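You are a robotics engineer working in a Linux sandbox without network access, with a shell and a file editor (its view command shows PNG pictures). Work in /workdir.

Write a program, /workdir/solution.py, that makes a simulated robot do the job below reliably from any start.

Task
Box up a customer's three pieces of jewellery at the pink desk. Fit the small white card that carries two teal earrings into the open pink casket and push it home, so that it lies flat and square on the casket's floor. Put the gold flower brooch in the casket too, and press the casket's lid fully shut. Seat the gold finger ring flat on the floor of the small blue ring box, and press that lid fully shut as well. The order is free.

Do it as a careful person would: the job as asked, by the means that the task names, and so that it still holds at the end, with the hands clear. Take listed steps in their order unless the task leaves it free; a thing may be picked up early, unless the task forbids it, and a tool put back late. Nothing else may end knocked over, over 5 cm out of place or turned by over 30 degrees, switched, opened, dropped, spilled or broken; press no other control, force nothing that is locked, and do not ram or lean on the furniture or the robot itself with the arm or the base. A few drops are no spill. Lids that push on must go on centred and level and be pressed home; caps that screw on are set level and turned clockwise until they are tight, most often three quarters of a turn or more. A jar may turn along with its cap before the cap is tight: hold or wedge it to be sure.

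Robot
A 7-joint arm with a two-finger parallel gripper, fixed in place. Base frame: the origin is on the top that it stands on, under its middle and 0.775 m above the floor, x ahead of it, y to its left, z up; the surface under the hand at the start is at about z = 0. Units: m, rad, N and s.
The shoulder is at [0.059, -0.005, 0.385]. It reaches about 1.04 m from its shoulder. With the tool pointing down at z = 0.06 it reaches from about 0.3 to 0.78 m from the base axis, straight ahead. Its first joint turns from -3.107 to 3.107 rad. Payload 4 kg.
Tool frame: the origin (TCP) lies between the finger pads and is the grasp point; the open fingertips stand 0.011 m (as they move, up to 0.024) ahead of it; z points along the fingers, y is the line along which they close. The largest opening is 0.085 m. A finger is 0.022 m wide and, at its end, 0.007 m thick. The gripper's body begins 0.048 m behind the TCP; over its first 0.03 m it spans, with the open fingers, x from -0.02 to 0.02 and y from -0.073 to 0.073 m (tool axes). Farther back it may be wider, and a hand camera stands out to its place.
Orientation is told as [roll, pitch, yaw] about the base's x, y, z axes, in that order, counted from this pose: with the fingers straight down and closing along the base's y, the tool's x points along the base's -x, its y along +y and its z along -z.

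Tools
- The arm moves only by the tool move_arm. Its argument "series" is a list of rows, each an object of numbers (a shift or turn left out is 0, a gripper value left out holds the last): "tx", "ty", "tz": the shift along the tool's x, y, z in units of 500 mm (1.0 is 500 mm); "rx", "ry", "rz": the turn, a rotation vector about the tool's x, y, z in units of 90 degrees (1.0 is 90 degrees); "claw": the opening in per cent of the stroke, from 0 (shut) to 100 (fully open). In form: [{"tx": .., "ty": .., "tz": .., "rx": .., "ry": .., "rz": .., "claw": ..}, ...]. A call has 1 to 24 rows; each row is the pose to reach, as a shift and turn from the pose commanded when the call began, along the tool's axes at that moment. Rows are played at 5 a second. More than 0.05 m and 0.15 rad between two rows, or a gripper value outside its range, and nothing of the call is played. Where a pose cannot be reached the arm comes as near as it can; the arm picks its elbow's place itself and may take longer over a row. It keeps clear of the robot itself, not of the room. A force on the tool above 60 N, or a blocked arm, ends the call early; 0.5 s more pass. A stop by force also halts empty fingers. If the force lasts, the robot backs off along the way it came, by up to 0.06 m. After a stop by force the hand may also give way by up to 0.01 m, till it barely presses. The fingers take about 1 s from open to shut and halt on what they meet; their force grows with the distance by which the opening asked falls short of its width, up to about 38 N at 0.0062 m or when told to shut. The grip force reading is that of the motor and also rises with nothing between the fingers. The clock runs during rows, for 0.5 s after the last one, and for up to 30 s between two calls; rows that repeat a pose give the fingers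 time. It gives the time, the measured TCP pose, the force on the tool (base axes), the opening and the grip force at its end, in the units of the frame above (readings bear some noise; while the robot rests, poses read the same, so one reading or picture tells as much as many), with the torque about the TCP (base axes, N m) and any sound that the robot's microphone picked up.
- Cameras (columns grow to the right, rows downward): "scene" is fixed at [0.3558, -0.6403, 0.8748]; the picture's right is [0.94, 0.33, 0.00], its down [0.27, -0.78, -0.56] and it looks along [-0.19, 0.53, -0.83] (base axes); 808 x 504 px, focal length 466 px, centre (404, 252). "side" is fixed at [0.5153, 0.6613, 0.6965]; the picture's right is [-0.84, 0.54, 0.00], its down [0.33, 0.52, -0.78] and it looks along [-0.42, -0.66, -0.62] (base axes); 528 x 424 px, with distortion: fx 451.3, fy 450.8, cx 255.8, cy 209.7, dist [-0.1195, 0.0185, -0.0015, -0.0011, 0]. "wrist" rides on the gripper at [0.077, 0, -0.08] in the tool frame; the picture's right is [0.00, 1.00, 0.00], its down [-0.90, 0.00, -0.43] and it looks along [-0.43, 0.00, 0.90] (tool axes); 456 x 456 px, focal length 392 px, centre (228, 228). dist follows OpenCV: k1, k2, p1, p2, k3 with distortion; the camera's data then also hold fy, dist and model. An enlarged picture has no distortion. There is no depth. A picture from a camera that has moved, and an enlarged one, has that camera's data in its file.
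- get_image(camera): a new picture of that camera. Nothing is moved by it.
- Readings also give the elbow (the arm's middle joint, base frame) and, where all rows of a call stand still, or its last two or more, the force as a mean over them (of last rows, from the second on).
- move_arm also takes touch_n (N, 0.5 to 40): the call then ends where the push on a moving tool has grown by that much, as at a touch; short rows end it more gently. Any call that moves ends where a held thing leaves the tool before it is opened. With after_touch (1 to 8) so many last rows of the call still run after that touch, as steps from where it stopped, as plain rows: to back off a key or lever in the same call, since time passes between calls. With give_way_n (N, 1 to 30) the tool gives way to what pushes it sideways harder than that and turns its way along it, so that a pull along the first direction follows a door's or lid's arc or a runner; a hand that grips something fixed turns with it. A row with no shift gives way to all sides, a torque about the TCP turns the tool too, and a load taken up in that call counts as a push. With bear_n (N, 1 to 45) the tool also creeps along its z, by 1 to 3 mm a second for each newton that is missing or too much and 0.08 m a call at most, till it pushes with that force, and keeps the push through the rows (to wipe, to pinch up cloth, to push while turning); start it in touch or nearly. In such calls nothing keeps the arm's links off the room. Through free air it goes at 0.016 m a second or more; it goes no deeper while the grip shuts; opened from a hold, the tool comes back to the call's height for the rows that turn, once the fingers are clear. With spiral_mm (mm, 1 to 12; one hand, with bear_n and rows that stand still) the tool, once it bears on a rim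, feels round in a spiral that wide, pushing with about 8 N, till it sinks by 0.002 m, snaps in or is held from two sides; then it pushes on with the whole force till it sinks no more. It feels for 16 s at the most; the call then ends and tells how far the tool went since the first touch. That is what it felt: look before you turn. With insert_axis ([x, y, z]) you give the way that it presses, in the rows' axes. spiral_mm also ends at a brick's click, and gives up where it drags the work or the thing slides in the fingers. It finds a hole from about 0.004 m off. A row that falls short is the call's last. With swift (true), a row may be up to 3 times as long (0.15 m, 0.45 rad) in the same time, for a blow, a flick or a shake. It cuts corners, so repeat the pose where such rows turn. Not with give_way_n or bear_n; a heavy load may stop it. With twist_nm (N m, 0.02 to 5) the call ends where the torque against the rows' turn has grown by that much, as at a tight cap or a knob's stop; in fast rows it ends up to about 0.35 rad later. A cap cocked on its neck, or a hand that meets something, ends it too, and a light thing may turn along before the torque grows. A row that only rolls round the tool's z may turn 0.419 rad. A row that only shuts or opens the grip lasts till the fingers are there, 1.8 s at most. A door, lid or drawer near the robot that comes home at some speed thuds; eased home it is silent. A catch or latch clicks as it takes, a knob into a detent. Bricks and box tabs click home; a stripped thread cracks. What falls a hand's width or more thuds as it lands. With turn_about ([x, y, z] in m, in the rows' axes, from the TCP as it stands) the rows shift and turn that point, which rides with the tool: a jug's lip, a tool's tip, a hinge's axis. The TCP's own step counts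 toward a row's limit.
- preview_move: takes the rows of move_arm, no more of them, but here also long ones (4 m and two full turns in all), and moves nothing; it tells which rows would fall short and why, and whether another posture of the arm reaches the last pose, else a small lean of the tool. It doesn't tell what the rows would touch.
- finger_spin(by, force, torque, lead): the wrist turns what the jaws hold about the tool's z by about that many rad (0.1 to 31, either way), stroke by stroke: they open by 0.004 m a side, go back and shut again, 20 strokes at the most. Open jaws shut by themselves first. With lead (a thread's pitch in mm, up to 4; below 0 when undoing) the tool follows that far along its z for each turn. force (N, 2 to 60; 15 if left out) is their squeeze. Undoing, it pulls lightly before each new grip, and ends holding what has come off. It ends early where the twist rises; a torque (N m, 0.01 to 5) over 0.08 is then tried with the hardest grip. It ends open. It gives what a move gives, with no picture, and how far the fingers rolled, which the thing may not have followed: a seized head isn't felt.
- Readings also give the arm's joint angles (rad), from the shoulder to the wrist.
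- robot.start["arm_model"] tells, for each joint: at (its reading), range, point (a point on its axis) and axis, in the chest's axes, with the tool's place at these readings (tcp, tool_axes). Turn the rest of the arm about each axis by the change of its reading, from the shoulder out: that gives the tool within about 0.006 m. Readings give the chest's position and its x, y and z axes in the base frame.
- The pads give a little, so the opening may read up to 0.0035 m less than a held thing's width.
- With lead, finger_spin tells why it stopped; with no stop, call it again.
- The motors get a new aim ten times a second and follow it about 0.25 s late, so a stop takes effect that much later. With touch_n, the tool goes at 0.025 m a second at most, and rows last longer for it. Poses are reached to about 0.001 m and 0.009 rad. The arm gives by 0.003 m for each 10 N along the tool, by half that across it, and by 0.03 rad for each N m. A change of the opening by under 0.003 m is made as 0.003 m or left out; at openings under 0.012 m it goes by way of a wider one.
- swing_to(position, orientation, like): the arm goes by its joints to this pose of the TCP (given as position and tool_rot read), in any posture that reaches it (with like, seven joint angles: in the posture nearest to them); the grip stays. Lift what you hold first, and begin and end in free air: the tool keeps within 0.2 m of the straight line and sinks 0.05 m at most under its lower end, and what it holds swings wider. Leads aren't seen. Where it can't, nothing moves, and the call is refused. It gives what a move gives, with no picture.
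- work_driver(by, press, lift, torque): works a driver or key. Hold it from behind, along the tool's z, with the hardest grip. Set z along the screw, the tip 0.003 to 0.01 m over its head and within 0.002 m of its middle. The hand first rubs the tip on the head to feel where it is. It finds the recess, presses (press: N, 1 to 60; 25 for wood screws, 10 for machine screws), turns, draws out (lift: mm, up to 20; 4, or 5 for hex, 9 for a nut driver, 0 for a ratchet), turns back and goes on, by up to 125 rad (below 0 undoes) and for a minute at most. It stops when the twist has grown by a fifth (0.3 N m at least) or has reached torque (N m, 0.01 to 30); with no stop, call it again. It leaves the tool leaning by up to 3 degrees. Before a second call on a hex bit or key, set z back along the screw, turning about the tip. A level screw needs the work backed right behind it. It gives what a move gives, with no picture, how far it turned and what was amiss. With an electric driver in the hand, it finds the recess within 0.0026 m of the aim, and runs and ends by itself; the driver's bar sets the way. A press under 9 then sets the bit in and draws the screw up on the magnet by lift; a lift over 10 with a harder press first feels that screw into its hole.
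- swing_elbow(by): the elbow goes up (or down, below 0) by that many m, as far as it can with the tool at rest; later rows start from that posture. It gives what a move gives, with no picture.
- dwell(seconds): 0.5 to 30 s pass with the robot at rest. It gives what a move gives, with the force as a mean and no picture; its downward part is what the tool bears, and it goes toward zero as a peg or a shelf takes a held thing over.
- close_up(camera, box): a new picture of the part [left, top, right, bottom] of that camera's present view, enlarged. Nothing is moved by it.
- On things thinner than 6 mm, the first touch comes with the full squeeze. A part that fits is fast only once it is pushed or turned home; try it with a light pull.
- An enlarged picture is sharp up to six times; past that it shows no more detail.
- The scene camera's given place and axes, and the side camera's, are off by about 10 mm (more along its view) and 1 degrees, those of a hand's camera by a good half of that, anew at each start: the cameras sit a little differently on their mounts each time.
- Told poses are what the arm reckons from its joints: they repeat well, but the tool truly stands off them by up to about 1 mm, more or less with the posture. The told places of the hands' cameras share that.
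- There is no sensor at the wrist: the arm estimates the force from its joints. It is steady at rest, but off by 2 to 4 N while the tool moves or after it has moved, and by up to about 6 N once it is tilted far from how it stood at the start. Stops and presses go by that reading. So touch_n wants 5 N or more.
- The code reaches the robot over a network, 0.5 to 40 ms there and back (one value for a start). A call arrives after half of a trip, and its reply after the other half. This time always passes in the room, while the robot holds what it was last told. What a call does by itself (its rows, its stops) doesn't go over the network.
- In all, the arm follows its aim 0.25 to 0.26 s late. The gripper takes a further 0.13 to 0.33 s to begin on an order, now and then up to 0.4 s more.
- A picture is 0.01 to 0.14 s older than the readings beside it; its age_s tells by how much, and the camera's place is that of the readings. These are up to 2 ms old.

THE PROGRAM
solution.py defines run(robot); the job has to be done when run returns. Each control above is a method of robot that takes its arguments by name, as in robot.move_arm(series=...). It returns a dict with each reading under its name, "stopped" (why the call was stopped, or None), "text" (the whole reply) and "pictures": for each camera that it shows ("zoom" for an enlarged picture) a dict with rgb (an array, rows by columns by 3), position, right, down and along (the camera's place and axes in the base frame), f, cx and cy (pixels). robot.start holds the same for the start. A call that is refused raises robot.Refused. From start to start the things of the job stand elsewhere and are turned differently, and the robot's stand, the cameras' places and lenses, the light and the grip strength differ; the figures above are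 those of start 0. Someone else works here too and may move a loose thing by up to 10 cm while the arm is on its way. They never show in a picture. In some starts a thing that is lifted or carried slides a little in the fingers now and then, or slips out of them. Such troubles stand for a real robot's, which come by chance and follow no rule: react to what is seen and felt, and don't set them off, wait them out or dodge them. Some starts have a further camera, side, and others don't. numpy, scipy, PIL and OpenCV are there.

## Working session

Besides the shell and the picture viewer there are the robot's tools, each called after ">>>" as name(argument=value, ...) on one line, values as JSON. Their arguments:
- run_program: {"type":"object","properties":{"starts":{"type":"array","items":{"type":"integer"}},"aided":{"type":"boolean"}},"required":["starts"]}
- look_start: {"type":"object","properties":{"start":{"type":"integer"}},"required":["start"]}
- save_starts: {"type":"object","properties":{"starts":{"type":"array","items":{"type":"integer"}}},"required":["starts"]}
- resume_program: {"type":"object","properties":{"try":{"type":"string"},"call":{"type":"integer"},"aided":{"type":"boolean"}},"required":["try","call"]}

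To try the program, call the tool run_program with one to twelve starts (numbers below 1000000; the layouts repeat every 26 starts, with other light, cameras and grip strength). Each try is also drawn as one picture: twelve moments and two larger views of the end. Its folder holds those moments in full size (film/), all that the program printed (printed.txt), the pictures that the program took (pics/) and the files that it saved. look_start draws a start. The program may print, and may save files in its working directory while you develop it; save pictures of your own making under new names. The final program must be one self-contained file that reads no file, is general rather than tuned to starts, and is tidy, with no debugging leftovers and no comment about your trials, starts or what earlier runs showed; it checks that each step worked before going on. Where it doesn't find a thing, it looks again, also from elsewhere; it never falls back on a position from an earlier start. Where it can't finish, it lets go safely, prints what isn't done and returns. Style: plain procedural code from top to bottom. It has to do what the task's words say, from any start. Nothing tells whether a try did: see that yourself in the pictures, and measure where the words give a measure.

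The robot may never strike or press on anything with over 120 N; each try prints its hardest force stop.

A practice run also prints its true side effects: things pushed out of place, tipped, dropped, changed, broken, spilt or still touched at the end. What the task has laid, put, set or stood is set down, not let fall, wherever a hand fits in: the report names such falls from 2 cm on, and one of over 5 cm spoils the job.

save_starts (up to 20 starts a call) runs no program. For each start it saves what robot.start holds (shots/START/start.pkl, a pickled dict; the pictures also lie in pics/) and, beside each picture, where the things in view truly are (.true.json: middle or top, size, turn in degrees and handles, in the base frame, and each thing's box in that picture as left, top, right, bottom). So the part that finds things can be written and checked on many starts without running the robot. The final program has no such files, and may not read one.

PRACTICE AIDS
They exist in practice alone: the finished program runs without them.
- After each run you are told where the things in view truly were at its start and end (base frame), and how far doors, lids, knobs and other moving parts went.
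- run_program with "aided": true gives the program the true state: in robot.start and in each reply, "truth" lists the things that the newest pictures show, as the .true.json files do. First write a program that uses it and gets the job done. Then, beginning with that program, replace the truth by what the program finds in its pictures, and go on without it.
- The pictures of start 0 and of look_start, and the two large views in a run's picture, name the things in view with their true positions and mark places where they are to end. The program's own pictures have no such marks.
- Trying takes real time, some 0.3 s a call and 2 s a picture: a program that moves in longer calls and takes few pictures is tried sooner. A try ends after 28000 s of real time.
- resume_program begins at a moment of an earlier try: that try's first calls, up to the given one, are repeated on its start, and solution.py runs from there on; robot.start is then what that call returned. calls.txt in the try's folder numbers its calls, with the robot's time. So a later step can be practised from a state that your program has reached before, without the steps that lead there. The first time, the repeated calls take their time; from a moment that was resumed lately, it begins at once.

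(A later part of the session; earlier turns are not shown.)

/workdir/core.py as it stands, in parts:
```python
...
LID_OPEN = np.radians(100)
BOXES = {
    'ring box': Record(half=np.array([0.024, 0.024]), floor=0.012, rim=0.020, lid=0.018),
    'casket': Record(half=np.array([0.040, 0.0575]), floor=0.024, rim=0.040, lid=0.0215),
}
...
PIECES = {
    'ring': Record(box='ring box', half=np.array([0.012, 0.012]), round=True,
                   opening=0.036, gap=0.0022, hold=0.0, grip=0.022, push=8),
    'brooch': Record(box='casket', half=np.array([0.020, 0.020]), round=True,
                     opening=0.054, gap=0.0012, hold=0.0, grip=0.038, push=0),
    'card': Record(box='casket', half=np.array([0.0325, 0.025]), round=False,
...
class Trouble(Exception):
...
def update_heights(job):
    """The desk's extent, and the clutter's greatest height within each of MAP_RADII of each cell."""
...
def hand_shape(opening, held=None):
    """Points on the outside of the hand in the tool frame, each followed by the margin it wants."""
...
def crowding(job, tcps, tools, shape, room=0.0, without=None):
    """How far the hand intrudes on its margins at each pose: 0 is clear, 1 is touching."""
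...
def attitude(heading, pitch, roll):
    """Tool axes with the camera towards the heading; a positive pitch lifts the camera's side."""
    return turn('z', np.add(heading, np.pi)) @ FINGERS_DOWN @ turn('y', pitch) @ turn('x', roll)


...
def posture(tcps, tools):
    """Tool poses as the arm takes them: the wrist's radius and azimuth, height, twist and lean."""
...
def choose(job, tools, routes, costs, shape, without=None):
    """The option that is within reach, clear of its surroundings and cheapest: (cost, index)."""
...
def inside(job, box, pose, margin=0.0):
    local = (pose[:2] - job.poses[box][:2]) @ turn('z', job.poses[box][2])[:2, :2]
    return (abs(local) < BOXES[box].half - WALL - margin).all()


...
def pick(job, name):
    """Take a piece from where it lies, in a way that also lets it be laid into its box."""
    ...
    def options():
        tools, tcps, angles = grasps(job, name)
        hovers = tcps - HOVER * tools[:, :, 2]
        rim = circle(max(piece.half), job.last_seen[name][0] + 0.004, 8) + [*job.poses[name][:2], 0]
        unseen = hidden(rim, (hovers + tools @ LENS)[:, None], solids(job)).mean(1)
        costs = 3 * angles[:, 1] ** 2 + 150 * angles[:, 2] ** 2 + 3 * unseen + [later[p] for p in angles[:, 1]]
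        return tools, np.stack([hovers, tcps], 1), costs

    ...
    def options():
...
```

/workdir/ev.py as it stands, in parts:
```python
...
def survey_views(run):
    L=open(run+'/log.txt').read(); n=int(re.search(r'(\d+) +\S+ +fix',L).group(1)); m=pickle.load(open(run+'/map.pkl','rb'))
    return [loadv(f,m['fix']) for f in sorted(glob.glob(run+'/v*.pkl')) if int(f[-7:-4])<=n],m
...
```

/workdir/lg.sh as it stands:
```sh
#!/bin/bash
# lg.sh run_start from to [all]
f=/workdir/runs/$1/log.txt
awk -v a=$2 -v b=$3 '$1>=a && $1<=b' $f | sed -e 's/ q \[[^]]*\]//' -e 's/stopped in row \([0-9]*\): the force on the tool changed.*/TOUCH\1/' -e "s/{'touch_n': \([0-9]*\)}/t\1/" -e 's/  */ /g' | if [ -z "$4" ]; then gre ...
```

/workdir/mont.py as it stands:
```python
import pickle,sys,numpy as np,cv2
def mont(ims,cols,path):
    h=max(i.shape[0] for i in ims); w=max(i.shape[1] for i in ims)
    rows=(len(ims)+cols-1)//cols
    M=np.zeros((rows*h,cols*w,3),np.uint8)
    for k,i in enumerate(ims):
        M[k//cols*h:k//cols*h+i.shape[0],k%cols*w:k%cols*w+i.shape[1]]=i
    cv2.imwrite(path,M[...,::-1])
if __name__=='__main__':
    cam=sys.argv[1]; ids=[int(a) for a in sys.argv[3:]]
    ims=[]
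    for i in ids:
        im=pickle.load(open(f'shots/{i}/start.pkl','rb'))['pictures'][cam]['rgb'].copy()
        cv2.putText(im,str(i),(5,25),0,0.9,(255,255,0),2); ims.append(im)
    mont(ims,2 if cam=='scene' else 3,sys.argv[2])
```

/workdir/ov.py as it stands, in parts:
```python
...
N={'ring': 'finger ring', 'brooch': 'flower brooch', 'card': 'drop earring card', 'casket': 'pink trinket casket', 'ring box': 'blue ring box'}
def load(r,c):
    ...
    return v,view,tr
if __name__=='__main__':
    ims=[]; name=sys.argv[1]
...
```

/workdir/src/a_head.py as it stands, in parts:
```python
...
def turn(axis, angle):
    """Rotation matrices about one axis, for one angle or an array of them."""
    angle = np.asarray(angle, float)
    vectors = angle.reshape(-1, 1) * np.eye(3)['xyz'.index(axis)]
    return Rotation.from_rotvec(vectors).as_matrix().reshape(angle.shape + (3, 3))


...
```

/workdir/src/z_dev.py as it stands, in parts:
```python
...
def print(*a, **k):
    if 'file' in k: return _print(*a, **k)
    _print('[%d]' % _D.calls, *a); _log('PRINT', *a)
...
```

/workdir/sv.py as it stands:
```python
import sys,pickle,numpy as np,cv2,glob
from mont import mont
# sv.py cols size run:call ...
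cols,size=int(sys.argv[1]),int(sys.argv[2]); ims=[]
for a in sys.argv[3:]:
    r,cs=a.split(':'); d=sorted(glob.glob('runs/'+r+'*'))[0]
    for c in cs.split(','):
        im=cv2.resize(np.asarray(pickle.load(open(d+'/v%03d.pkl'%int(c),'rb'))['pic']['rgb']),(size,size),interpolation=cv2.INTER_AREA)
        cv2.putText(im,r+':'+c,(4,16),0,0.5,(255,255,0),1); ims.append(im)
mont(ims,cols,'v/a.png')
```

View /workdir/v/a.png

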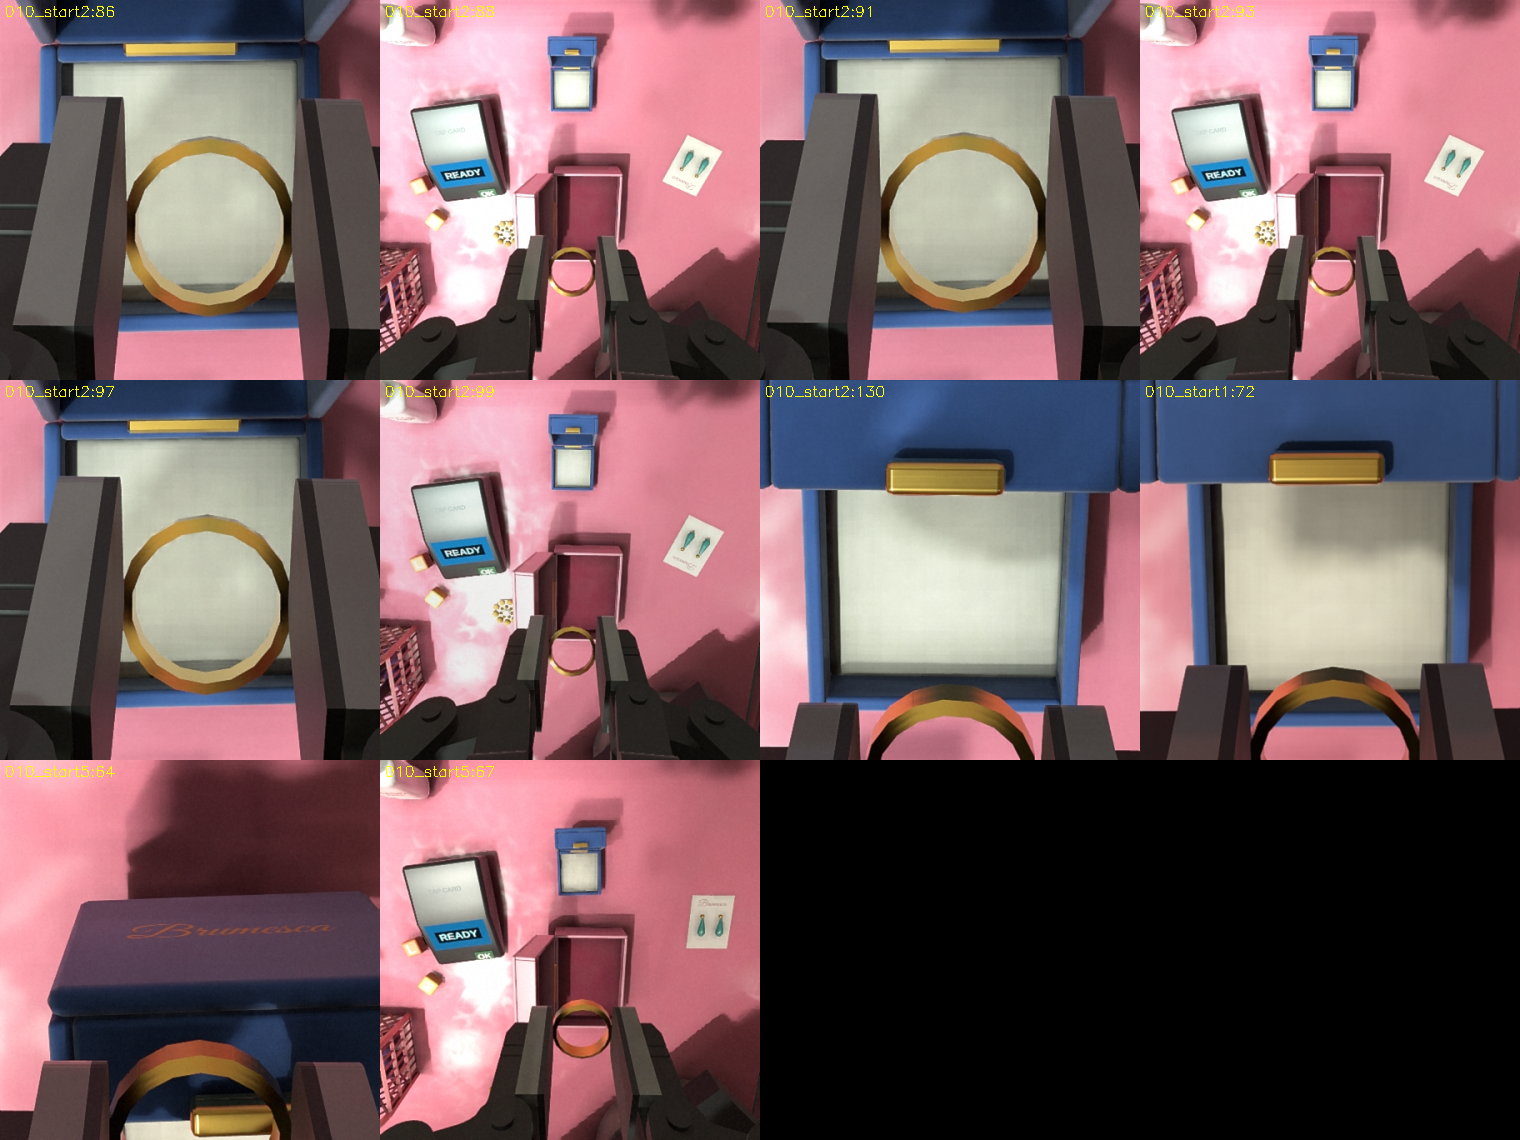

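```bash
cd /workdir
./lg.sh 010_start14 84 116 | cut -c1-140; echo; ./lg.sh 010_start1 140 171 a | cut -c1-130; echo; ./lg.sh 010_start2 242 262 | cut -c1-120
```

```text
 89 146.0 >> place brooch
 89 146.0 choose 0.14 own 0.00 crowd [0. 0.] head 235 pitch -30 roll -0 r 0.266 az -60 tw -65
 95 161.0 edges casket crisp 0.53 moved [-0.4 -1.3 -0.5] err [-0.9 -0.1 -0.8] z0.024
 95 161.0 >> find casket
 95 161.0 choose 0.04 own 0.00 crowd [0.] head 255 pitch 8 roll -0 r 0.251 az 2 tw -107
 98 166.0 scan casket score 1.35 [ 0.2834 -0.0998 0.7854] err [ 0.4 -0.8 0. ] z0.024
 98 166.0 edges casket crisp 0.82 moved [-0.2 -0.5 -0.2] err [ 0.3 -1.4 -0.2] z0.024
 98 166.0 choose 0.04 own 0.00 crowd [0. 0.] head 235 pitch -30 roll -0 r 0.269 az -60 tw -65
100 170.4 edges casket crisp 0.54 moved [-1.2 0.9 -0.4] err [-1. -0.4 -0.6] z0.024
100 170.4 >> find casket
100 170.4 choose 0.04 own 0.00 crowd [0.] head 255 pitch 8 roll -0 r 0.251 az 1 tw -106
103 174.7 scan casket score 1.20 [ 0.2833 -0.1014 0.7854] err [ 0.3 -2.4 0. ] z0.024
103 174.7 edges casket crisp 0.81 moved [ 0.2 1.1 -0.1] err [ 0.5 -1.2 -0.1] z0.024
103 174.7 choose 0.04 own 0.00 crowd [0. 0.] head 235 pitch -30 roll -0 r 0.269 az -60 tw -65
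105 179.1 edges casket crisp 0.53 moved [-1.2 1.3 0.1] err [-0.8 0.1 -0.1] z0.024
105 179.1 >> find casket
105 179.1 choose 0.04 own 0.00 crowd [0.] head 255 pitch 8 roll -0 r 0.252 az 1 tw -106
109 184.0 scan casket score 1.25 [ 0.2835 -0.1012 0.7854] err [ 0.5 -2.2 0. ] z0.024
109 184.0 edges casket crisp 0.81 moved [ 0. 1.2 -0.2] err [ 0.5 -1. -0.2] z0.024
109 184.0 choose 0.04 own 0.00 crowd [0. 0.] head 235 pitch -30 roll -0 r 0.269 az -60 tw -65
111 188.4 edges casket crisp 0.54 moved [-1.4 0.5 0.1] err [-0.9 -0.5 -0.2] z0.024
111 188.4 >> find casket
111 188.4 choose 0.04 own 0.00 crowd [0.] head 255 pitch 8 roll -0 r 0.252 az 1 tw -106
114 192.6 scan casket score 1.25 [ 0.2825 -0.1 0.7854] err [-0.5 -1. 0. ] z0.024
114 192.6 edges casket crisp 0.81 moved [ 0.8 -0.3 -0.4] err [ 0.3 -1.3 -0.4] z0.024
114 192.6 PRINT pack: things did not stay where they were seen
114 192.6 >> back_off
114 192.6 >> place brooch
114 192.6 choose 0.10 own 0.07 crowd [0. 0.] head 265 pitch -30 roll -0 r 0.330 az -51 tw -44
116 197.0 edges casket crisp 0.45 moved [ 1.4 -0.9 0.9] err [ 1.7 -2.2 0.5] z0.024
116 197.0 >> find casket
116 197.0 choose 0.03 own 0.00 crowd [0.] head 255 pitch 8 roll -0 r 0.251 az 1 tw -106

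140 210.2 move 24 [ 0.1865 -0.2474 0.1662] w 0.0381 F [0.6 1.1 0.5] 
141 215.7 move 24 [ 0.137 -0.2596 0.1655] w 0.0381 F [ 0.5 -1.2 0.3] 
142 216.4 move 1 [ 0.134 -0.2609 0.1656] w 0.0381 F [3.1 0.1 1.2] 
143 217.7 move 4 [ 0.1288 -0.263 0.1133] w 0.0377 F [ 0. -0.7 0.8] 
144 217.7 edges casket crisp 0.73 moved [1.7 0.2 0.6] err [ 1.3 -0.2 0.5] z0.024
145 218.5 move 1 [ 0.1321 -0.2615 0.1137] w 0.0377 F [-0.4 0.3 0.7] 
146 220.2 move 15 t7 [ 0.1297 -0.2612 0.0947] w 0.0377 F [ 1.6 -1.2 0.5] 
147 223.3 move 24 t6 [ 0.128 -0.2603 0.084 ] w 0.0377 F [ 0.7 -0.4 -0.2] 
148 224.0 move 24 t6 [ 0.1273 -0.2603 0.0808] w 0.0377 F [ 1.6 -0.9 0.9] 
149 224.7 move 4 t6 [ 0.1273 -0.2602 0.0787] w 0.0377 F [ 0.7 -0.9 0.7] 
149 224.7 PRINT pack: the brooch did not reach the floor of the casket
149 224.7 >> back_off
150 226.2 move 5 t15 [ 0.1266 -0.26 0.0986] w 0.0377 F [1.6 0.4 0.3] 
151 228.7 move 5 t15 [ 0.1304 -0.2581 0.1483] w 0.0377 F [ 0.7 -0.3 -0.1] 
151 228.7 >> place brooch
151 228.7 choose 0.13 own 0.00 crowd [0. 0.01] head 171 pitch 5 roll -0 r 0.295 az -71 tw -119
152 229.9 move 11 [ 0.1297 -0.2603 0.1425] w 0.0377 F [2.4 0.5 1.2] 
152 229.9 PRINT pack: the arm could not reach its pose
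152 229.9 >> back_off
152 229.9 >> place brooch
152 229.9 choose 0.75 own 0.60 crowd [0. 0.] head 1 pitch 5 roll -0 r 0.278 az -81 tw 81
153 235.3 move 24 [ 0.1308 -0.2654 0.1293] w 0.0377 F [ 1.6 -1.9 1.6] 
154 240.6 move 24 [ 0.1312 -0.2721 0.1174] w 0.0377 F [ 1.9 -1.3 0.8] 
155 242.5 move 7 [ 0.1309 -0.2745 0.1137] w 0.0377 F [ 1.8 -0.9 1. ] 
156 242.5 edges casket crisp 0.61 moved [-3.8 -0.7 -0.2] err [-2.5 -1. 0.3] z0.024
157 243.3 move 1 [ 0.1274 -0.2741 0.1138] w 0.0377 F [ 1.4 -1. 0.4] 
158 246.8 move 15 t7 [ 0.1279 -0.2756 0.0548] w 0.0377 F [0.8 0.9 1.5] 
159 249.3 move 12 t6 [ 0.1273 -0.2754 0.0487] w 0.0377 F [ 1. -0.8 1.6] TOUCH10
160 250.4 dwel 0 {'seconds': 0.6} [ 0.1274 -0.2754 0.0487] w 0.0377 F [ 1.2 -1. 1.5] 
161 251.5 move 1 [ 0.1273 -0.2755 0.0487] w 0.0415 F [ 2. -1.6 0.8] 
162 253.8 move 9 [ 0.1285 -0.2749 0.1138] w 0.0415 F [-0.5 -1.4 -1.2] 
162 253.8 >> lies_well brooch
163 253.8 scan brooch score 1.08 [ 0.1274 -0.2769 0. ] err [ -0.6 -0.9 155. ] z0.029
164 253.8 edges casket crisp 0.57 moved [ 2.9 -0.1 -0.2] err [ 0.3 -1.1 0.1] z0.024
164 253.8 >> nudge_brooch
164 253.8 choose 2.16 own 0.05 crowd [0. 0.17 0. 0. ] head 181 pitch 5 roll 5 r 0.255 az -68 tw -112
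165 255.2 move 3 [ 0.1183 -0.2744 0.2201] w 0.0415 F [ 1.1 -1.9 0.6] 
166 260.6 move 24 [ 0.1352 -0.2976 0.2198] w 0.0415 F [-0.2 -0.5 1.7] 
167 261.3 move 3 [ 0.1352 -0.2965 0.2196] w 0.0415 F [ 0.5 -0.8 0.9] 
167 261.3 PRINT pack: a move was refused: row 1 steps farther than a row can; nothing moved
167 261.3 >> back_off
167 261.3 >> lies_well brooch
168 261.3 scan brooch score 1.09 [ 0.1282 -0.2753 0. ] err [ 0.2 0.7 155. ] z0.029
169 261.3 edges casket crisp 0.71 moved [ 0.7 1.4 -0.2] err [ 1. 0.3 -0.1] z0.024
169 261.3 >> nudge_brooch
169 261.3 choose 2.55 own 0.21 crowd [0. 0.3 0. 0. ] head 180 pitch -15 roll -0 r 0.265 az -94 tw -86
170 263.4 move 10 [ 0.1169 -0.2973 0.2058] w 0.0415 F [ 1.7 -0.5 0.1] 
170 263.4 PRINT pack: a move was refused: row 1 steps farther than a row can; nothing moved
170 263.4 >> back_off
170 263.4 >> lies_well brooch
171 263.4 scan brooch score 0.97 [ 0.127 -0.2761 0. ] err [ -1. -0.1 155. ] z0.029

242 362.4 edges card crisp 0.57 moved [-1.7 -3.2 -3.5] err [-1.3 -3. -4.1] z0.090
243 362.4 edges casket crisp 0.68 moved [-0.1 -0.8 0.1] err [-0.2 -0.9 -0. ] z0.024
251 376.3 >> lies_well card
252 376.3 scan card score 1.07 [ 0.2953 -0.1089 0.8727] err [-0.7 -0.9 1. ] z0.029
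252 376.3 edges card crisp 0.97 moved [ 0.6 0.8 -1.6] err [-0.2 -0.1 -0.6] z0.029
253 376.3 edges casket crisp 0.57 moved [ 0.3 0.6 -0.2] err [ 0.1 -0.3 -0.2] z0.024
253 376.3 PRINT pack: the card does not lie well in the casket
253 376.3 >> back_off
253 376.3 >> lies_well card
254 376.3 scan card score 1.07 [ 0.2948 -0.1091 0.8727] err [-1.2 -1.1 1. ] z0.029
254 376.3 edges card crisp 0.97 moved [ 1.1 0.9 -1.6] err [-0.1 -0.1 -0.6] z0.029
255 376.3 edges casket crisp 0.57 moved [-0.1 0. -0. ] err [ 0.1 -0.3 -0.3] z0.024
255 376.3 >> pick card
255 376.3 choose 1.19 own 1.04 crowd [0. 0.] head 48 pitch 10 roll -0 r 0.249 az -38 tw 86
261 387.7 scan card score 1.08 [ 0.2939 -0.1111 0.8727] err [-2.1 -3.1 1. ] z0.029
261 387.7 edges card crisp 0.93 moved [ 0.3 1.9 -1.3] err [-1.8 -1.2 -0.3] z0.029
```

```bash
cd /workdir; awk '$1>=134 && $1<=170 && $3=="move"' runs/010_start1/log.txt | sed -e 's/ w .*q / /' -e "s/{'touch_n': \([0-9]*\)}/t\1/" -e 's/  */ /g' | cut -c1-110; grep -n '^ *14[67]\b' runs/010_start1/calls.txt | cut -c1-600 | head; ls runs/010_start1 | grep -v '^v'
```

```text
134 193.4 move 13 t6 [ 0.2855 -0.1863 0.0212] [-0.93 0.93 -0.19 2.34 2.54 0.12 -0.68] stopped in row 12: the f
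135 194.1 move 1 [ 0.2851 -0.1862 0.0245] [-0.91 0.92 -0.17 2.33 2.52 0.08 -0.68] 
136 195.9 move 1 [ 0.2851 -0.1861 0.0246] [-0.91 0.92 -0.17 2.33 2.52 0.08 -0.68] 
137 197.8 move 7 [ 0.2832 -0.1903 0.0906] [-0.78 0.68 0.02 2.35 2.5 -0.16 -0.67] 
138 199.5 move 5 [ 0.2793 -0.1962 0.1656] [-0.6 0.45 0.28 2.31 2.68 -0.46 -0.82] 
139 204.8 move 24 [ 0.2353 -0.2259 0.1651] [-0.43 0.49 0.69 2.36 2.42 -0.52 -1.65] 
140 210.2 move 24 [ 0.1865 -0.2474 0.1662] [-0.3 0.61 1.06 2.39 2.23 -0.64 -2.54] 
141 215.7 move 24 [ 0.137 -0.2596 0.1655] [-0.34 1.52 2.03 2.43 1.96 -1.74 -3.06] 
142 216.4 move 1 [ 0.134 -0.2609 0.1656] [-0.39 1.61 2.11 2.42 1.96 -1.86 -3.06] 
143 217.7 move 4 [ 0.1288 -0.263 0.1133] [-0.42 1.78 2.03 2.46 1.79 -1.94 -3.05] 
145 218.5 move 1 [ 0.1321 -0.2615 0.1137] [-0.41 1.82 2.07 2.46 1.8 -1.98 -3.06] 
146 220.2 move 15 t7 [ 0.1297 -0.2612 0.0947] [-0.43 1.91 2.06 2.47 1.73 -2.05 -3.06] 
147 223.3 move 24 t6 [ 0.128 -0.2603 0.084 ] [-0.43 1.93 2.02 2.48 1.69 -2.05 -3.06] 
148 224.0 move 24 t6 [ 0.1273 -0.2603 0.0808] [-0.43 1.93 2.01 2.48 1.68 -2.05 -3.06] 
149 224.7 move 4 t6 [ 0.1273 -0.2602 0.0787] [-0.43 1.94 2. 2.48 1.66 -2.05 -3.06] 
150 226.2 move 5 t15 [ 0.1266 -0.26 0.0986] [-0.4 1.76 1.93 2.48 1.73 -1.87 -3.04] 
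151 228.7 move 5 t15 [ 0.1304 -0.2581 0.1483] [-0.36 1.53 1.97 2.46 1.9 -1.71 -3.05] 
152 229.9 move 11 [ 0.1297 -0.2603 0.1425] [-0.48 1.78 2.19 2.45 1.92 -2.05 -3.06] 
153 235.3 move 24 [ 0.1308 -0.2654 0.1293] [-0.44 1.48 1.83 2.45 1.82 -1.66 -1.85] 
154 240.6 move 24 [ 0.1312 -0.2721 0.1174] [-0.5 1.41 1.7 2.44 1.76 -1.59 -0.56] 
155 242.5 move 7 [ 0.1309 -0.2745 0.1137] [-0.53 1.39 1.66 2.44 1.73 -1.58 -0.15] 
157 243.3 move 1 [ 0.1274 -0.2741 0.1138] [-0.54 1.39 1.66 2.44 1.74 -1.57 -0.16] 
158 246.8 move 15 t7 [ 0.1279 -0.2756 0.0548] [-0.56 1.54 1.5 2.44 1.53 -1.58 -0.15] 
159 249.3 move 12 t6 [ 0.1273 -0.2754 0.0487] [-0.56 1.55 1.48 2.44 1.5 -1.58 -0.14] stopped in row 10: the fo
161 251.5 move 1 [ 0.1273 -0.2755 0.0487] [-0.57 1.55 1.47 2.44 1.5 -1.58 -0.13] 
162 253.8 move 9 [ 0.1285 -0.2749 0.1138] [-0.55 1.38 1.65 2.44 1.74 -1.56 -0.16] 
165 255.2 move 3 [ 0.1183 -0.2744 0.2201] [-0.5 1.15 1.93 2.34 2.09 -1.6 -0.24] 
166 260.6 move 24 [ 0.1352 -0.2976 0.2198] [-0.46 1.56 2.26 2.29 2.02 -1.96 -3.06] 
167 261.3 move 3 [ 0.1352 -0.2965 0.2196] [-0.5 1.61 2.32 2.29 2.03 -2.05 -3.06] 
170 263.4 move 10 [ 0.1169 -0.2973 0.2058] [-0.67 1.53 2.16 2.29 2.01 -2.06 -3.05] 
146:146 220.2 s move_arm
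147:147 223.3 s move_arm
calls.txt
film
film.png
log.txt
map.pkl
pics
printed.txt
solution.py
```

```bash
cd /workdir
cat > plan.py <<'EOF'
import sys,json,glob,pickle,numpy as np,core
from core import *
from ov import N
def layout(s):
    tr={}
    for f in glob.glob('shots/%d/**/*.true.json'%s,recursive=True):
        d=json.load(open(f)); d=d if isinstance(d,list) else d.get('things',d.get('truth'))
        for t in d:
            for k,n in N.items():
                if t['name']==n:
                    c=t.get('centre',t.get('top')); tr[k]=np.array([c[0],c[1],np.radians(t['yaw']+90)])
    return tr
MAPS={'A':'runs/010_start19','B':'runs/010_start1','C':'runs/010_start23'}
def make(s):
    tr=layout(s); k='C' if s==23 else 'B' if s in (1,4,6,7,15,22) else 'A'
    m=pickle.load(open(MAPS[k]+'/map.pkl','rb'))
    job=Record(carved=m['carved'].copy(),poses=dict(tr),lids={n:LID_OPEN for n in BOXES},last_seen={n:(0.0,p) for n,p in tr.items()},tried=[],held=None,veiled=set(),opening=0.07,tcp=np.array([.3,-.1,.22]),tool=attitude(-0.4,0,0),joints=np.zeros(7))
    job.carved[job.carved<0.02]=0
    update_heights(job); return job
class Done(Exception): pass
def fake(job,options,opening,look,without=None):
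    tools,routes,costs=options(); shape=hand_shape(opening,job.held); c,i=choose(job,tools,routes,costs,shape,without)
    T=tools[i]; q=posture(routes[i,-1],T)
    job.out='%4.1f cr %.2f h%4.0f p%3.0f tw%4.0f'%(c,crowding(job,routes[i],T[None],shape,without=without).max(),np.degrees(np.arctan2(T[1,1],T[0,1])+np.pi/2),np.degrees(np.arctan2(T[2,0],-T[2,2])),np.degrees(q[3]))
    raise Done
core.line_up=fake
def one(s):
    job=make(s); o='%2d'%s
    for n in PIECES:
        try: pick(job,n)
        except Done: o+=' | '+n[0]+' '+job.out
        except Exception as e: o+=' | '+repr(e)[:30]
    return o
if __name__=='__main__':
    from multiprocessing import Pool
    for o in Pool(4).map(one,[int(a) for a in sys.argv[1:]] or range(26)): print(o)
EOF
nproc; time python3 plan.py; python3 ov.py card 010_start2:242 >/dev/null 2>&1; python3 sv.py 2 456 010_start2:242 009:336
```

```text
2
 0 | r  2.0 cr 0.00 h -20 p 10 tw  46 | b  0.1 cr 0.00 h -20 p  0 tw -81 | c  0.2 cr 0.00 h -85 p  0 tw -16
 1 | r  2.1 cr 0.00 h -20 p 10 tw  86 | b  0.2 cr 0.00 h  60 p  5 tw 105 | c  0.3 cr 0.00 h -70 p-10 tw  41
 2 | r  3.0 cr 0.04 h 260 p 30 tw -69 | b  0.5 cr 0.00 h  20 p-20 tw  14 | c  0.1 cr 0.00 h -69 p  0 tw -14
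 3 | r  2.1 cr 0.00 h  20 p 10 tw  80 | b  0.1 cr 0.00 h  10 p  0 tw   5 | c  0.2 cr 0.00 h 210 p -5 tw -90
 4 | r  2.1 cr 0.00 h -20 p 10 tw  75 | b  1.0 cr 0.00 h -30 p-30 tw -24 | c  0.1 cr 0.00 h -18 p  0 tw  84
 5 | r 13.6 cr 1.93 h -40 p 10 tw -10 | b  0.2 cr 0.00 h -10 p-10 tw -33 | c  0.1 cr 0.00 h -45 p  0 tw  11
 6 | r  2.1 cr 0.00 h -20 p 10 tw  89 | b  0.5 cr 0.00 h  20 p-20 tw  48 | c  0.6 cr 0.00 h 185 p-20 tw -51
 7 | r  2.1 cr 0.00 h -20 p 10 tw  87 | b  0.7 cr 0.00 h -30 p-25 tw -26 | c  0.2 cr 0.00 h  -4 p  0 tw  93
 8 | r  2.0 cr 0.00 h  10 p 10 tw  75 | b  0.3 cr 0.00 h  -0 p-15 tw  -8 | c  0.2 cr 0.00 h 257 p  0 tw -42
 9 | r  2.5 cr 0.01 h -20 p 25 tw  50 | b  0.3 cr 0.00 h 270 p-10 tw -97 | c  0.1 cr 0.00 h -73 p  0 tw   0
10 | r  2.0 cr 0.00 h -20 p 10 tw  34 | b  0.2 cr 0.00 h -60 p  5 tw-103 | c  0.2 cr 0.00 h  55 p  0 tw 100
11 | r  2.1 cr 0.00 h  20 p 10 tw  92 | b  0.1 cr 0.00 h -20 p  0 tw -74 | c  1.0 cr 0.00 h -38 p 20 tw  25
12 | r  2.0 cr 0.00 h  10 p 10 tw  86 | b  0.5 cr 0.00 h  -0 p-20 tw -37 | c  0.2 cr 0.00 h -85 p  0 tw -32
13 | r  2.1 cr 0.00 h  30 p 10 tw 109 | b  1.3 cr 0.10 h -30 p-25 tw  -8 | c  0.2 cr 0.00 h  49 p  0 tw  97
14 | r  2.0 cr 0.00 h -20 p 10 tw  60 | b  1.3 cr 0.00 h  50 p-35 tw  20 | c  0.1 cr 0.00 h  34 p  0 tw  95
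15 | r  3.2 cr 0.08 h  50 p 25 tw 139 | b  0.2 cr 0.00 h 240 p  0 tw -80 | c  0.2 cr 0.00 h 216 p  0 tw -42
16 | r  2.0 cr 0.00 h -20 p 10 tw  50 | b  0.1 cr 0.00 h -20 p  0 tw -78 | c  0.2 cr 0.00 h 240 p  0 tw -53
17 | r  2.7 cr 0.04 h -20 p 25 tw  48 | b  0.1 cr 0.00 h -10 p  0 tw -61 | c  0.1 cr 0.00 h  -5 p  0 tw  56
18 | r  2.0 cr 0.00 h -20 p 10 tw  56 | b  0.7 cr 0.00 h  -0 p-25 tw -11 | c  1.1 cr 0.00 h -54 p 20 tw   9
19 | r  2.0 cr 0.00 h -50 p 10 tw -26 | b  0.4 cr 0.00 h  50 p-15 tw  29 | c  0.1 cr 0.00 h  33 p  0 tw  92
20 | r  2.0 cr 0.00 h -10 p 10 tw  39 | b  0.1 cr 0.00 h -10 p -5 tw -52 | c  0.1 cr 0.00 h -36 p  0 tw  26
21 | r  2.0 cr 0.00 h -20 p 10 tw  31 | b  0.1 cr 0.00 h  40 p  0 tw  -4 | c  0.1 cr 0.00 h -57 p  0 tw  12
22 | r  2.1 cr 0.00 h -20 p 10 tw  87 | b  0.2 cr 0.00 h -30 p-10 tw   3 | c  0.8 cr 0.00 h 184 p-15 tw -53
23 | r  2.4 cr 0.02 h -10 p-15 tw -62 | b  8.6 cr 1.16 h  60 p-35 tw -38 | c  0.1 cr 0.00 h  27 p -5 tw -14
24 | r  2.0 cr 0.00 h -20 p 10 tw  60 | b  0.7 cr 0.00 h  10 p-25 tw   1 | c  0.2 cr 0.00 h -77 p -5 tw  -8
25 | r  9.2 cr 1.08 h 260 p 30 tw -84 | b  0.1 cr 0.00 h  20 p  0 tw -26 | c  0.1 cr 0.00 h  23 p  0 tw  71
real	0m15.201s
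user	0m28.046s
sys	0m0.338s
```

View /workdir/v/a.png

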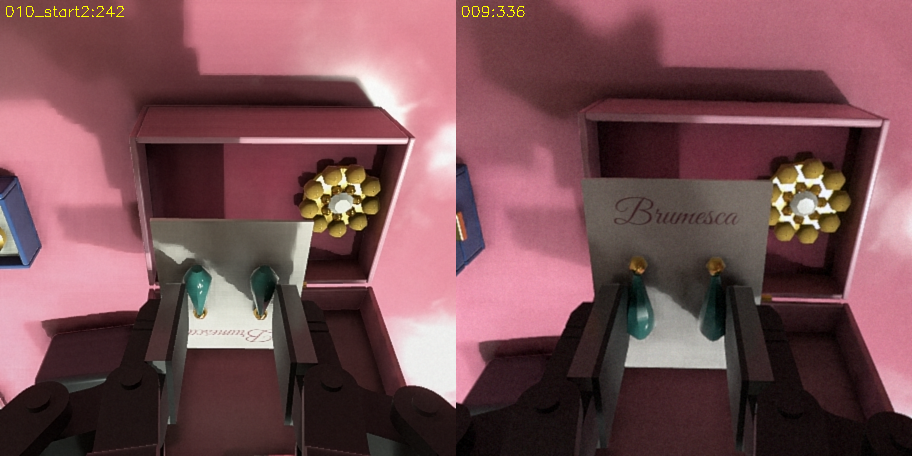

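```bash
cd /workdir; cat > t5.py <<'EOF'
from plan import *
for s in (5,25):
    for d in (0,0.02,0.03,0.04):
        job=make(s); p=job.poses['ring box']
        if d==0: print(s,(job.poses['ring'][:2]-p[:2])@turn('z',p[2])[:2,:2])
        job.poses['ring box']=p-d*np.r_[np.cos(p[2]),np.sin(p[2]),0]
        try: pick(job,'ring')
        except Done: print(s,d,job.out)
EOF
python3 t5.py; ./lg.sh 010_start23 80 112 a | grep -A14 'pick brooch' | cut -c1-120
```

```text
5 [0.05868986 0.00212132]
5 0 13.6 cr 1.93 h -40 p 10 tw -10
5 0.02  4.9 cr 0.11 h 120 p -5 tw 149
5 0.03  2.9 cr 0.04 h 110 p -5 tw 139
5 0.04  2.3 cr 0.00 h 110 p-10 tw 136
25 [ 0.06151829 -0.0417193 ]
25 0  9.2 cr 1.08 h 260 p 30 tw -84
25 0.02  3.4 cr 0.12 h 110 p -5 tw 144
25 0.03  2.4 cr 0.00 h 120 p-10 tw 153
25 0.04  2.3 cr 0.00 h 110 p-10 tw 142
 82 132.9 >> pick brooch
 82 132.9 choose 8.77 own 1.66 crowd [0.53 1.16] head 60 pitch -35 roll -0 r 0.400 az 97 tw -37
 83 135.7 move 3 [0.1769 0.3875 0.2193] w 0.0 F [-1.6 2.9 -0.5] 
 84 141.0 move 24 [0.0006 0.3654 0.2205] w 0.0 F [-0.8 1.5 -1.8] 
 85 142.0 move 2 [-0.0134 0.3607 0.2205] w 0.0 F [-1.3 3.1 -2.6] 
 86 144.7 move 11 [-0.0629 0.2752 0.0792] w 0.0 F [-1.3 1.5 -0.6] 
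 87 146.4 move 1 [-0.063 0.2754 0.0793] w 0.0545 F [-0.1 1.4 -1. ] 
 88 146.4 scan brooch score 0.87 [-0.0834 0.2392 0. ] err [ 1.6 0.2 -50. ] z0.005
 89 147.2 move 1 [-0.062 0.2763 0.0792] w 0.0545 F [-0.5 2.4 -1.3] 
 90 150.2 move 12 t8 [-0.0779 0.2482 0.03 ] w 0.0545 F [-1.6 2. 0.4] 
 91 153.5 move 13 t6 [-0.08 0.2452 0.0227] w 0.0545 F [-0.7 2.5 -0.4] TOUCH13
 92 154.2 move 1 [-0.0809 0.244 0.0261] w 0.0545 F [-0.6 4.8 -3. ] 
 93 156.2 move 1 [-0.0808 0.2442 0.0263] w 0.0393 F [-0.6 4.8 -2.7] 
 94 158.3 move 7 [-0.0618 0.2766 0.0794] w 0.0393 F [-1.6 0.8 -1.7] 
 94 158.3 >> place brooch
```

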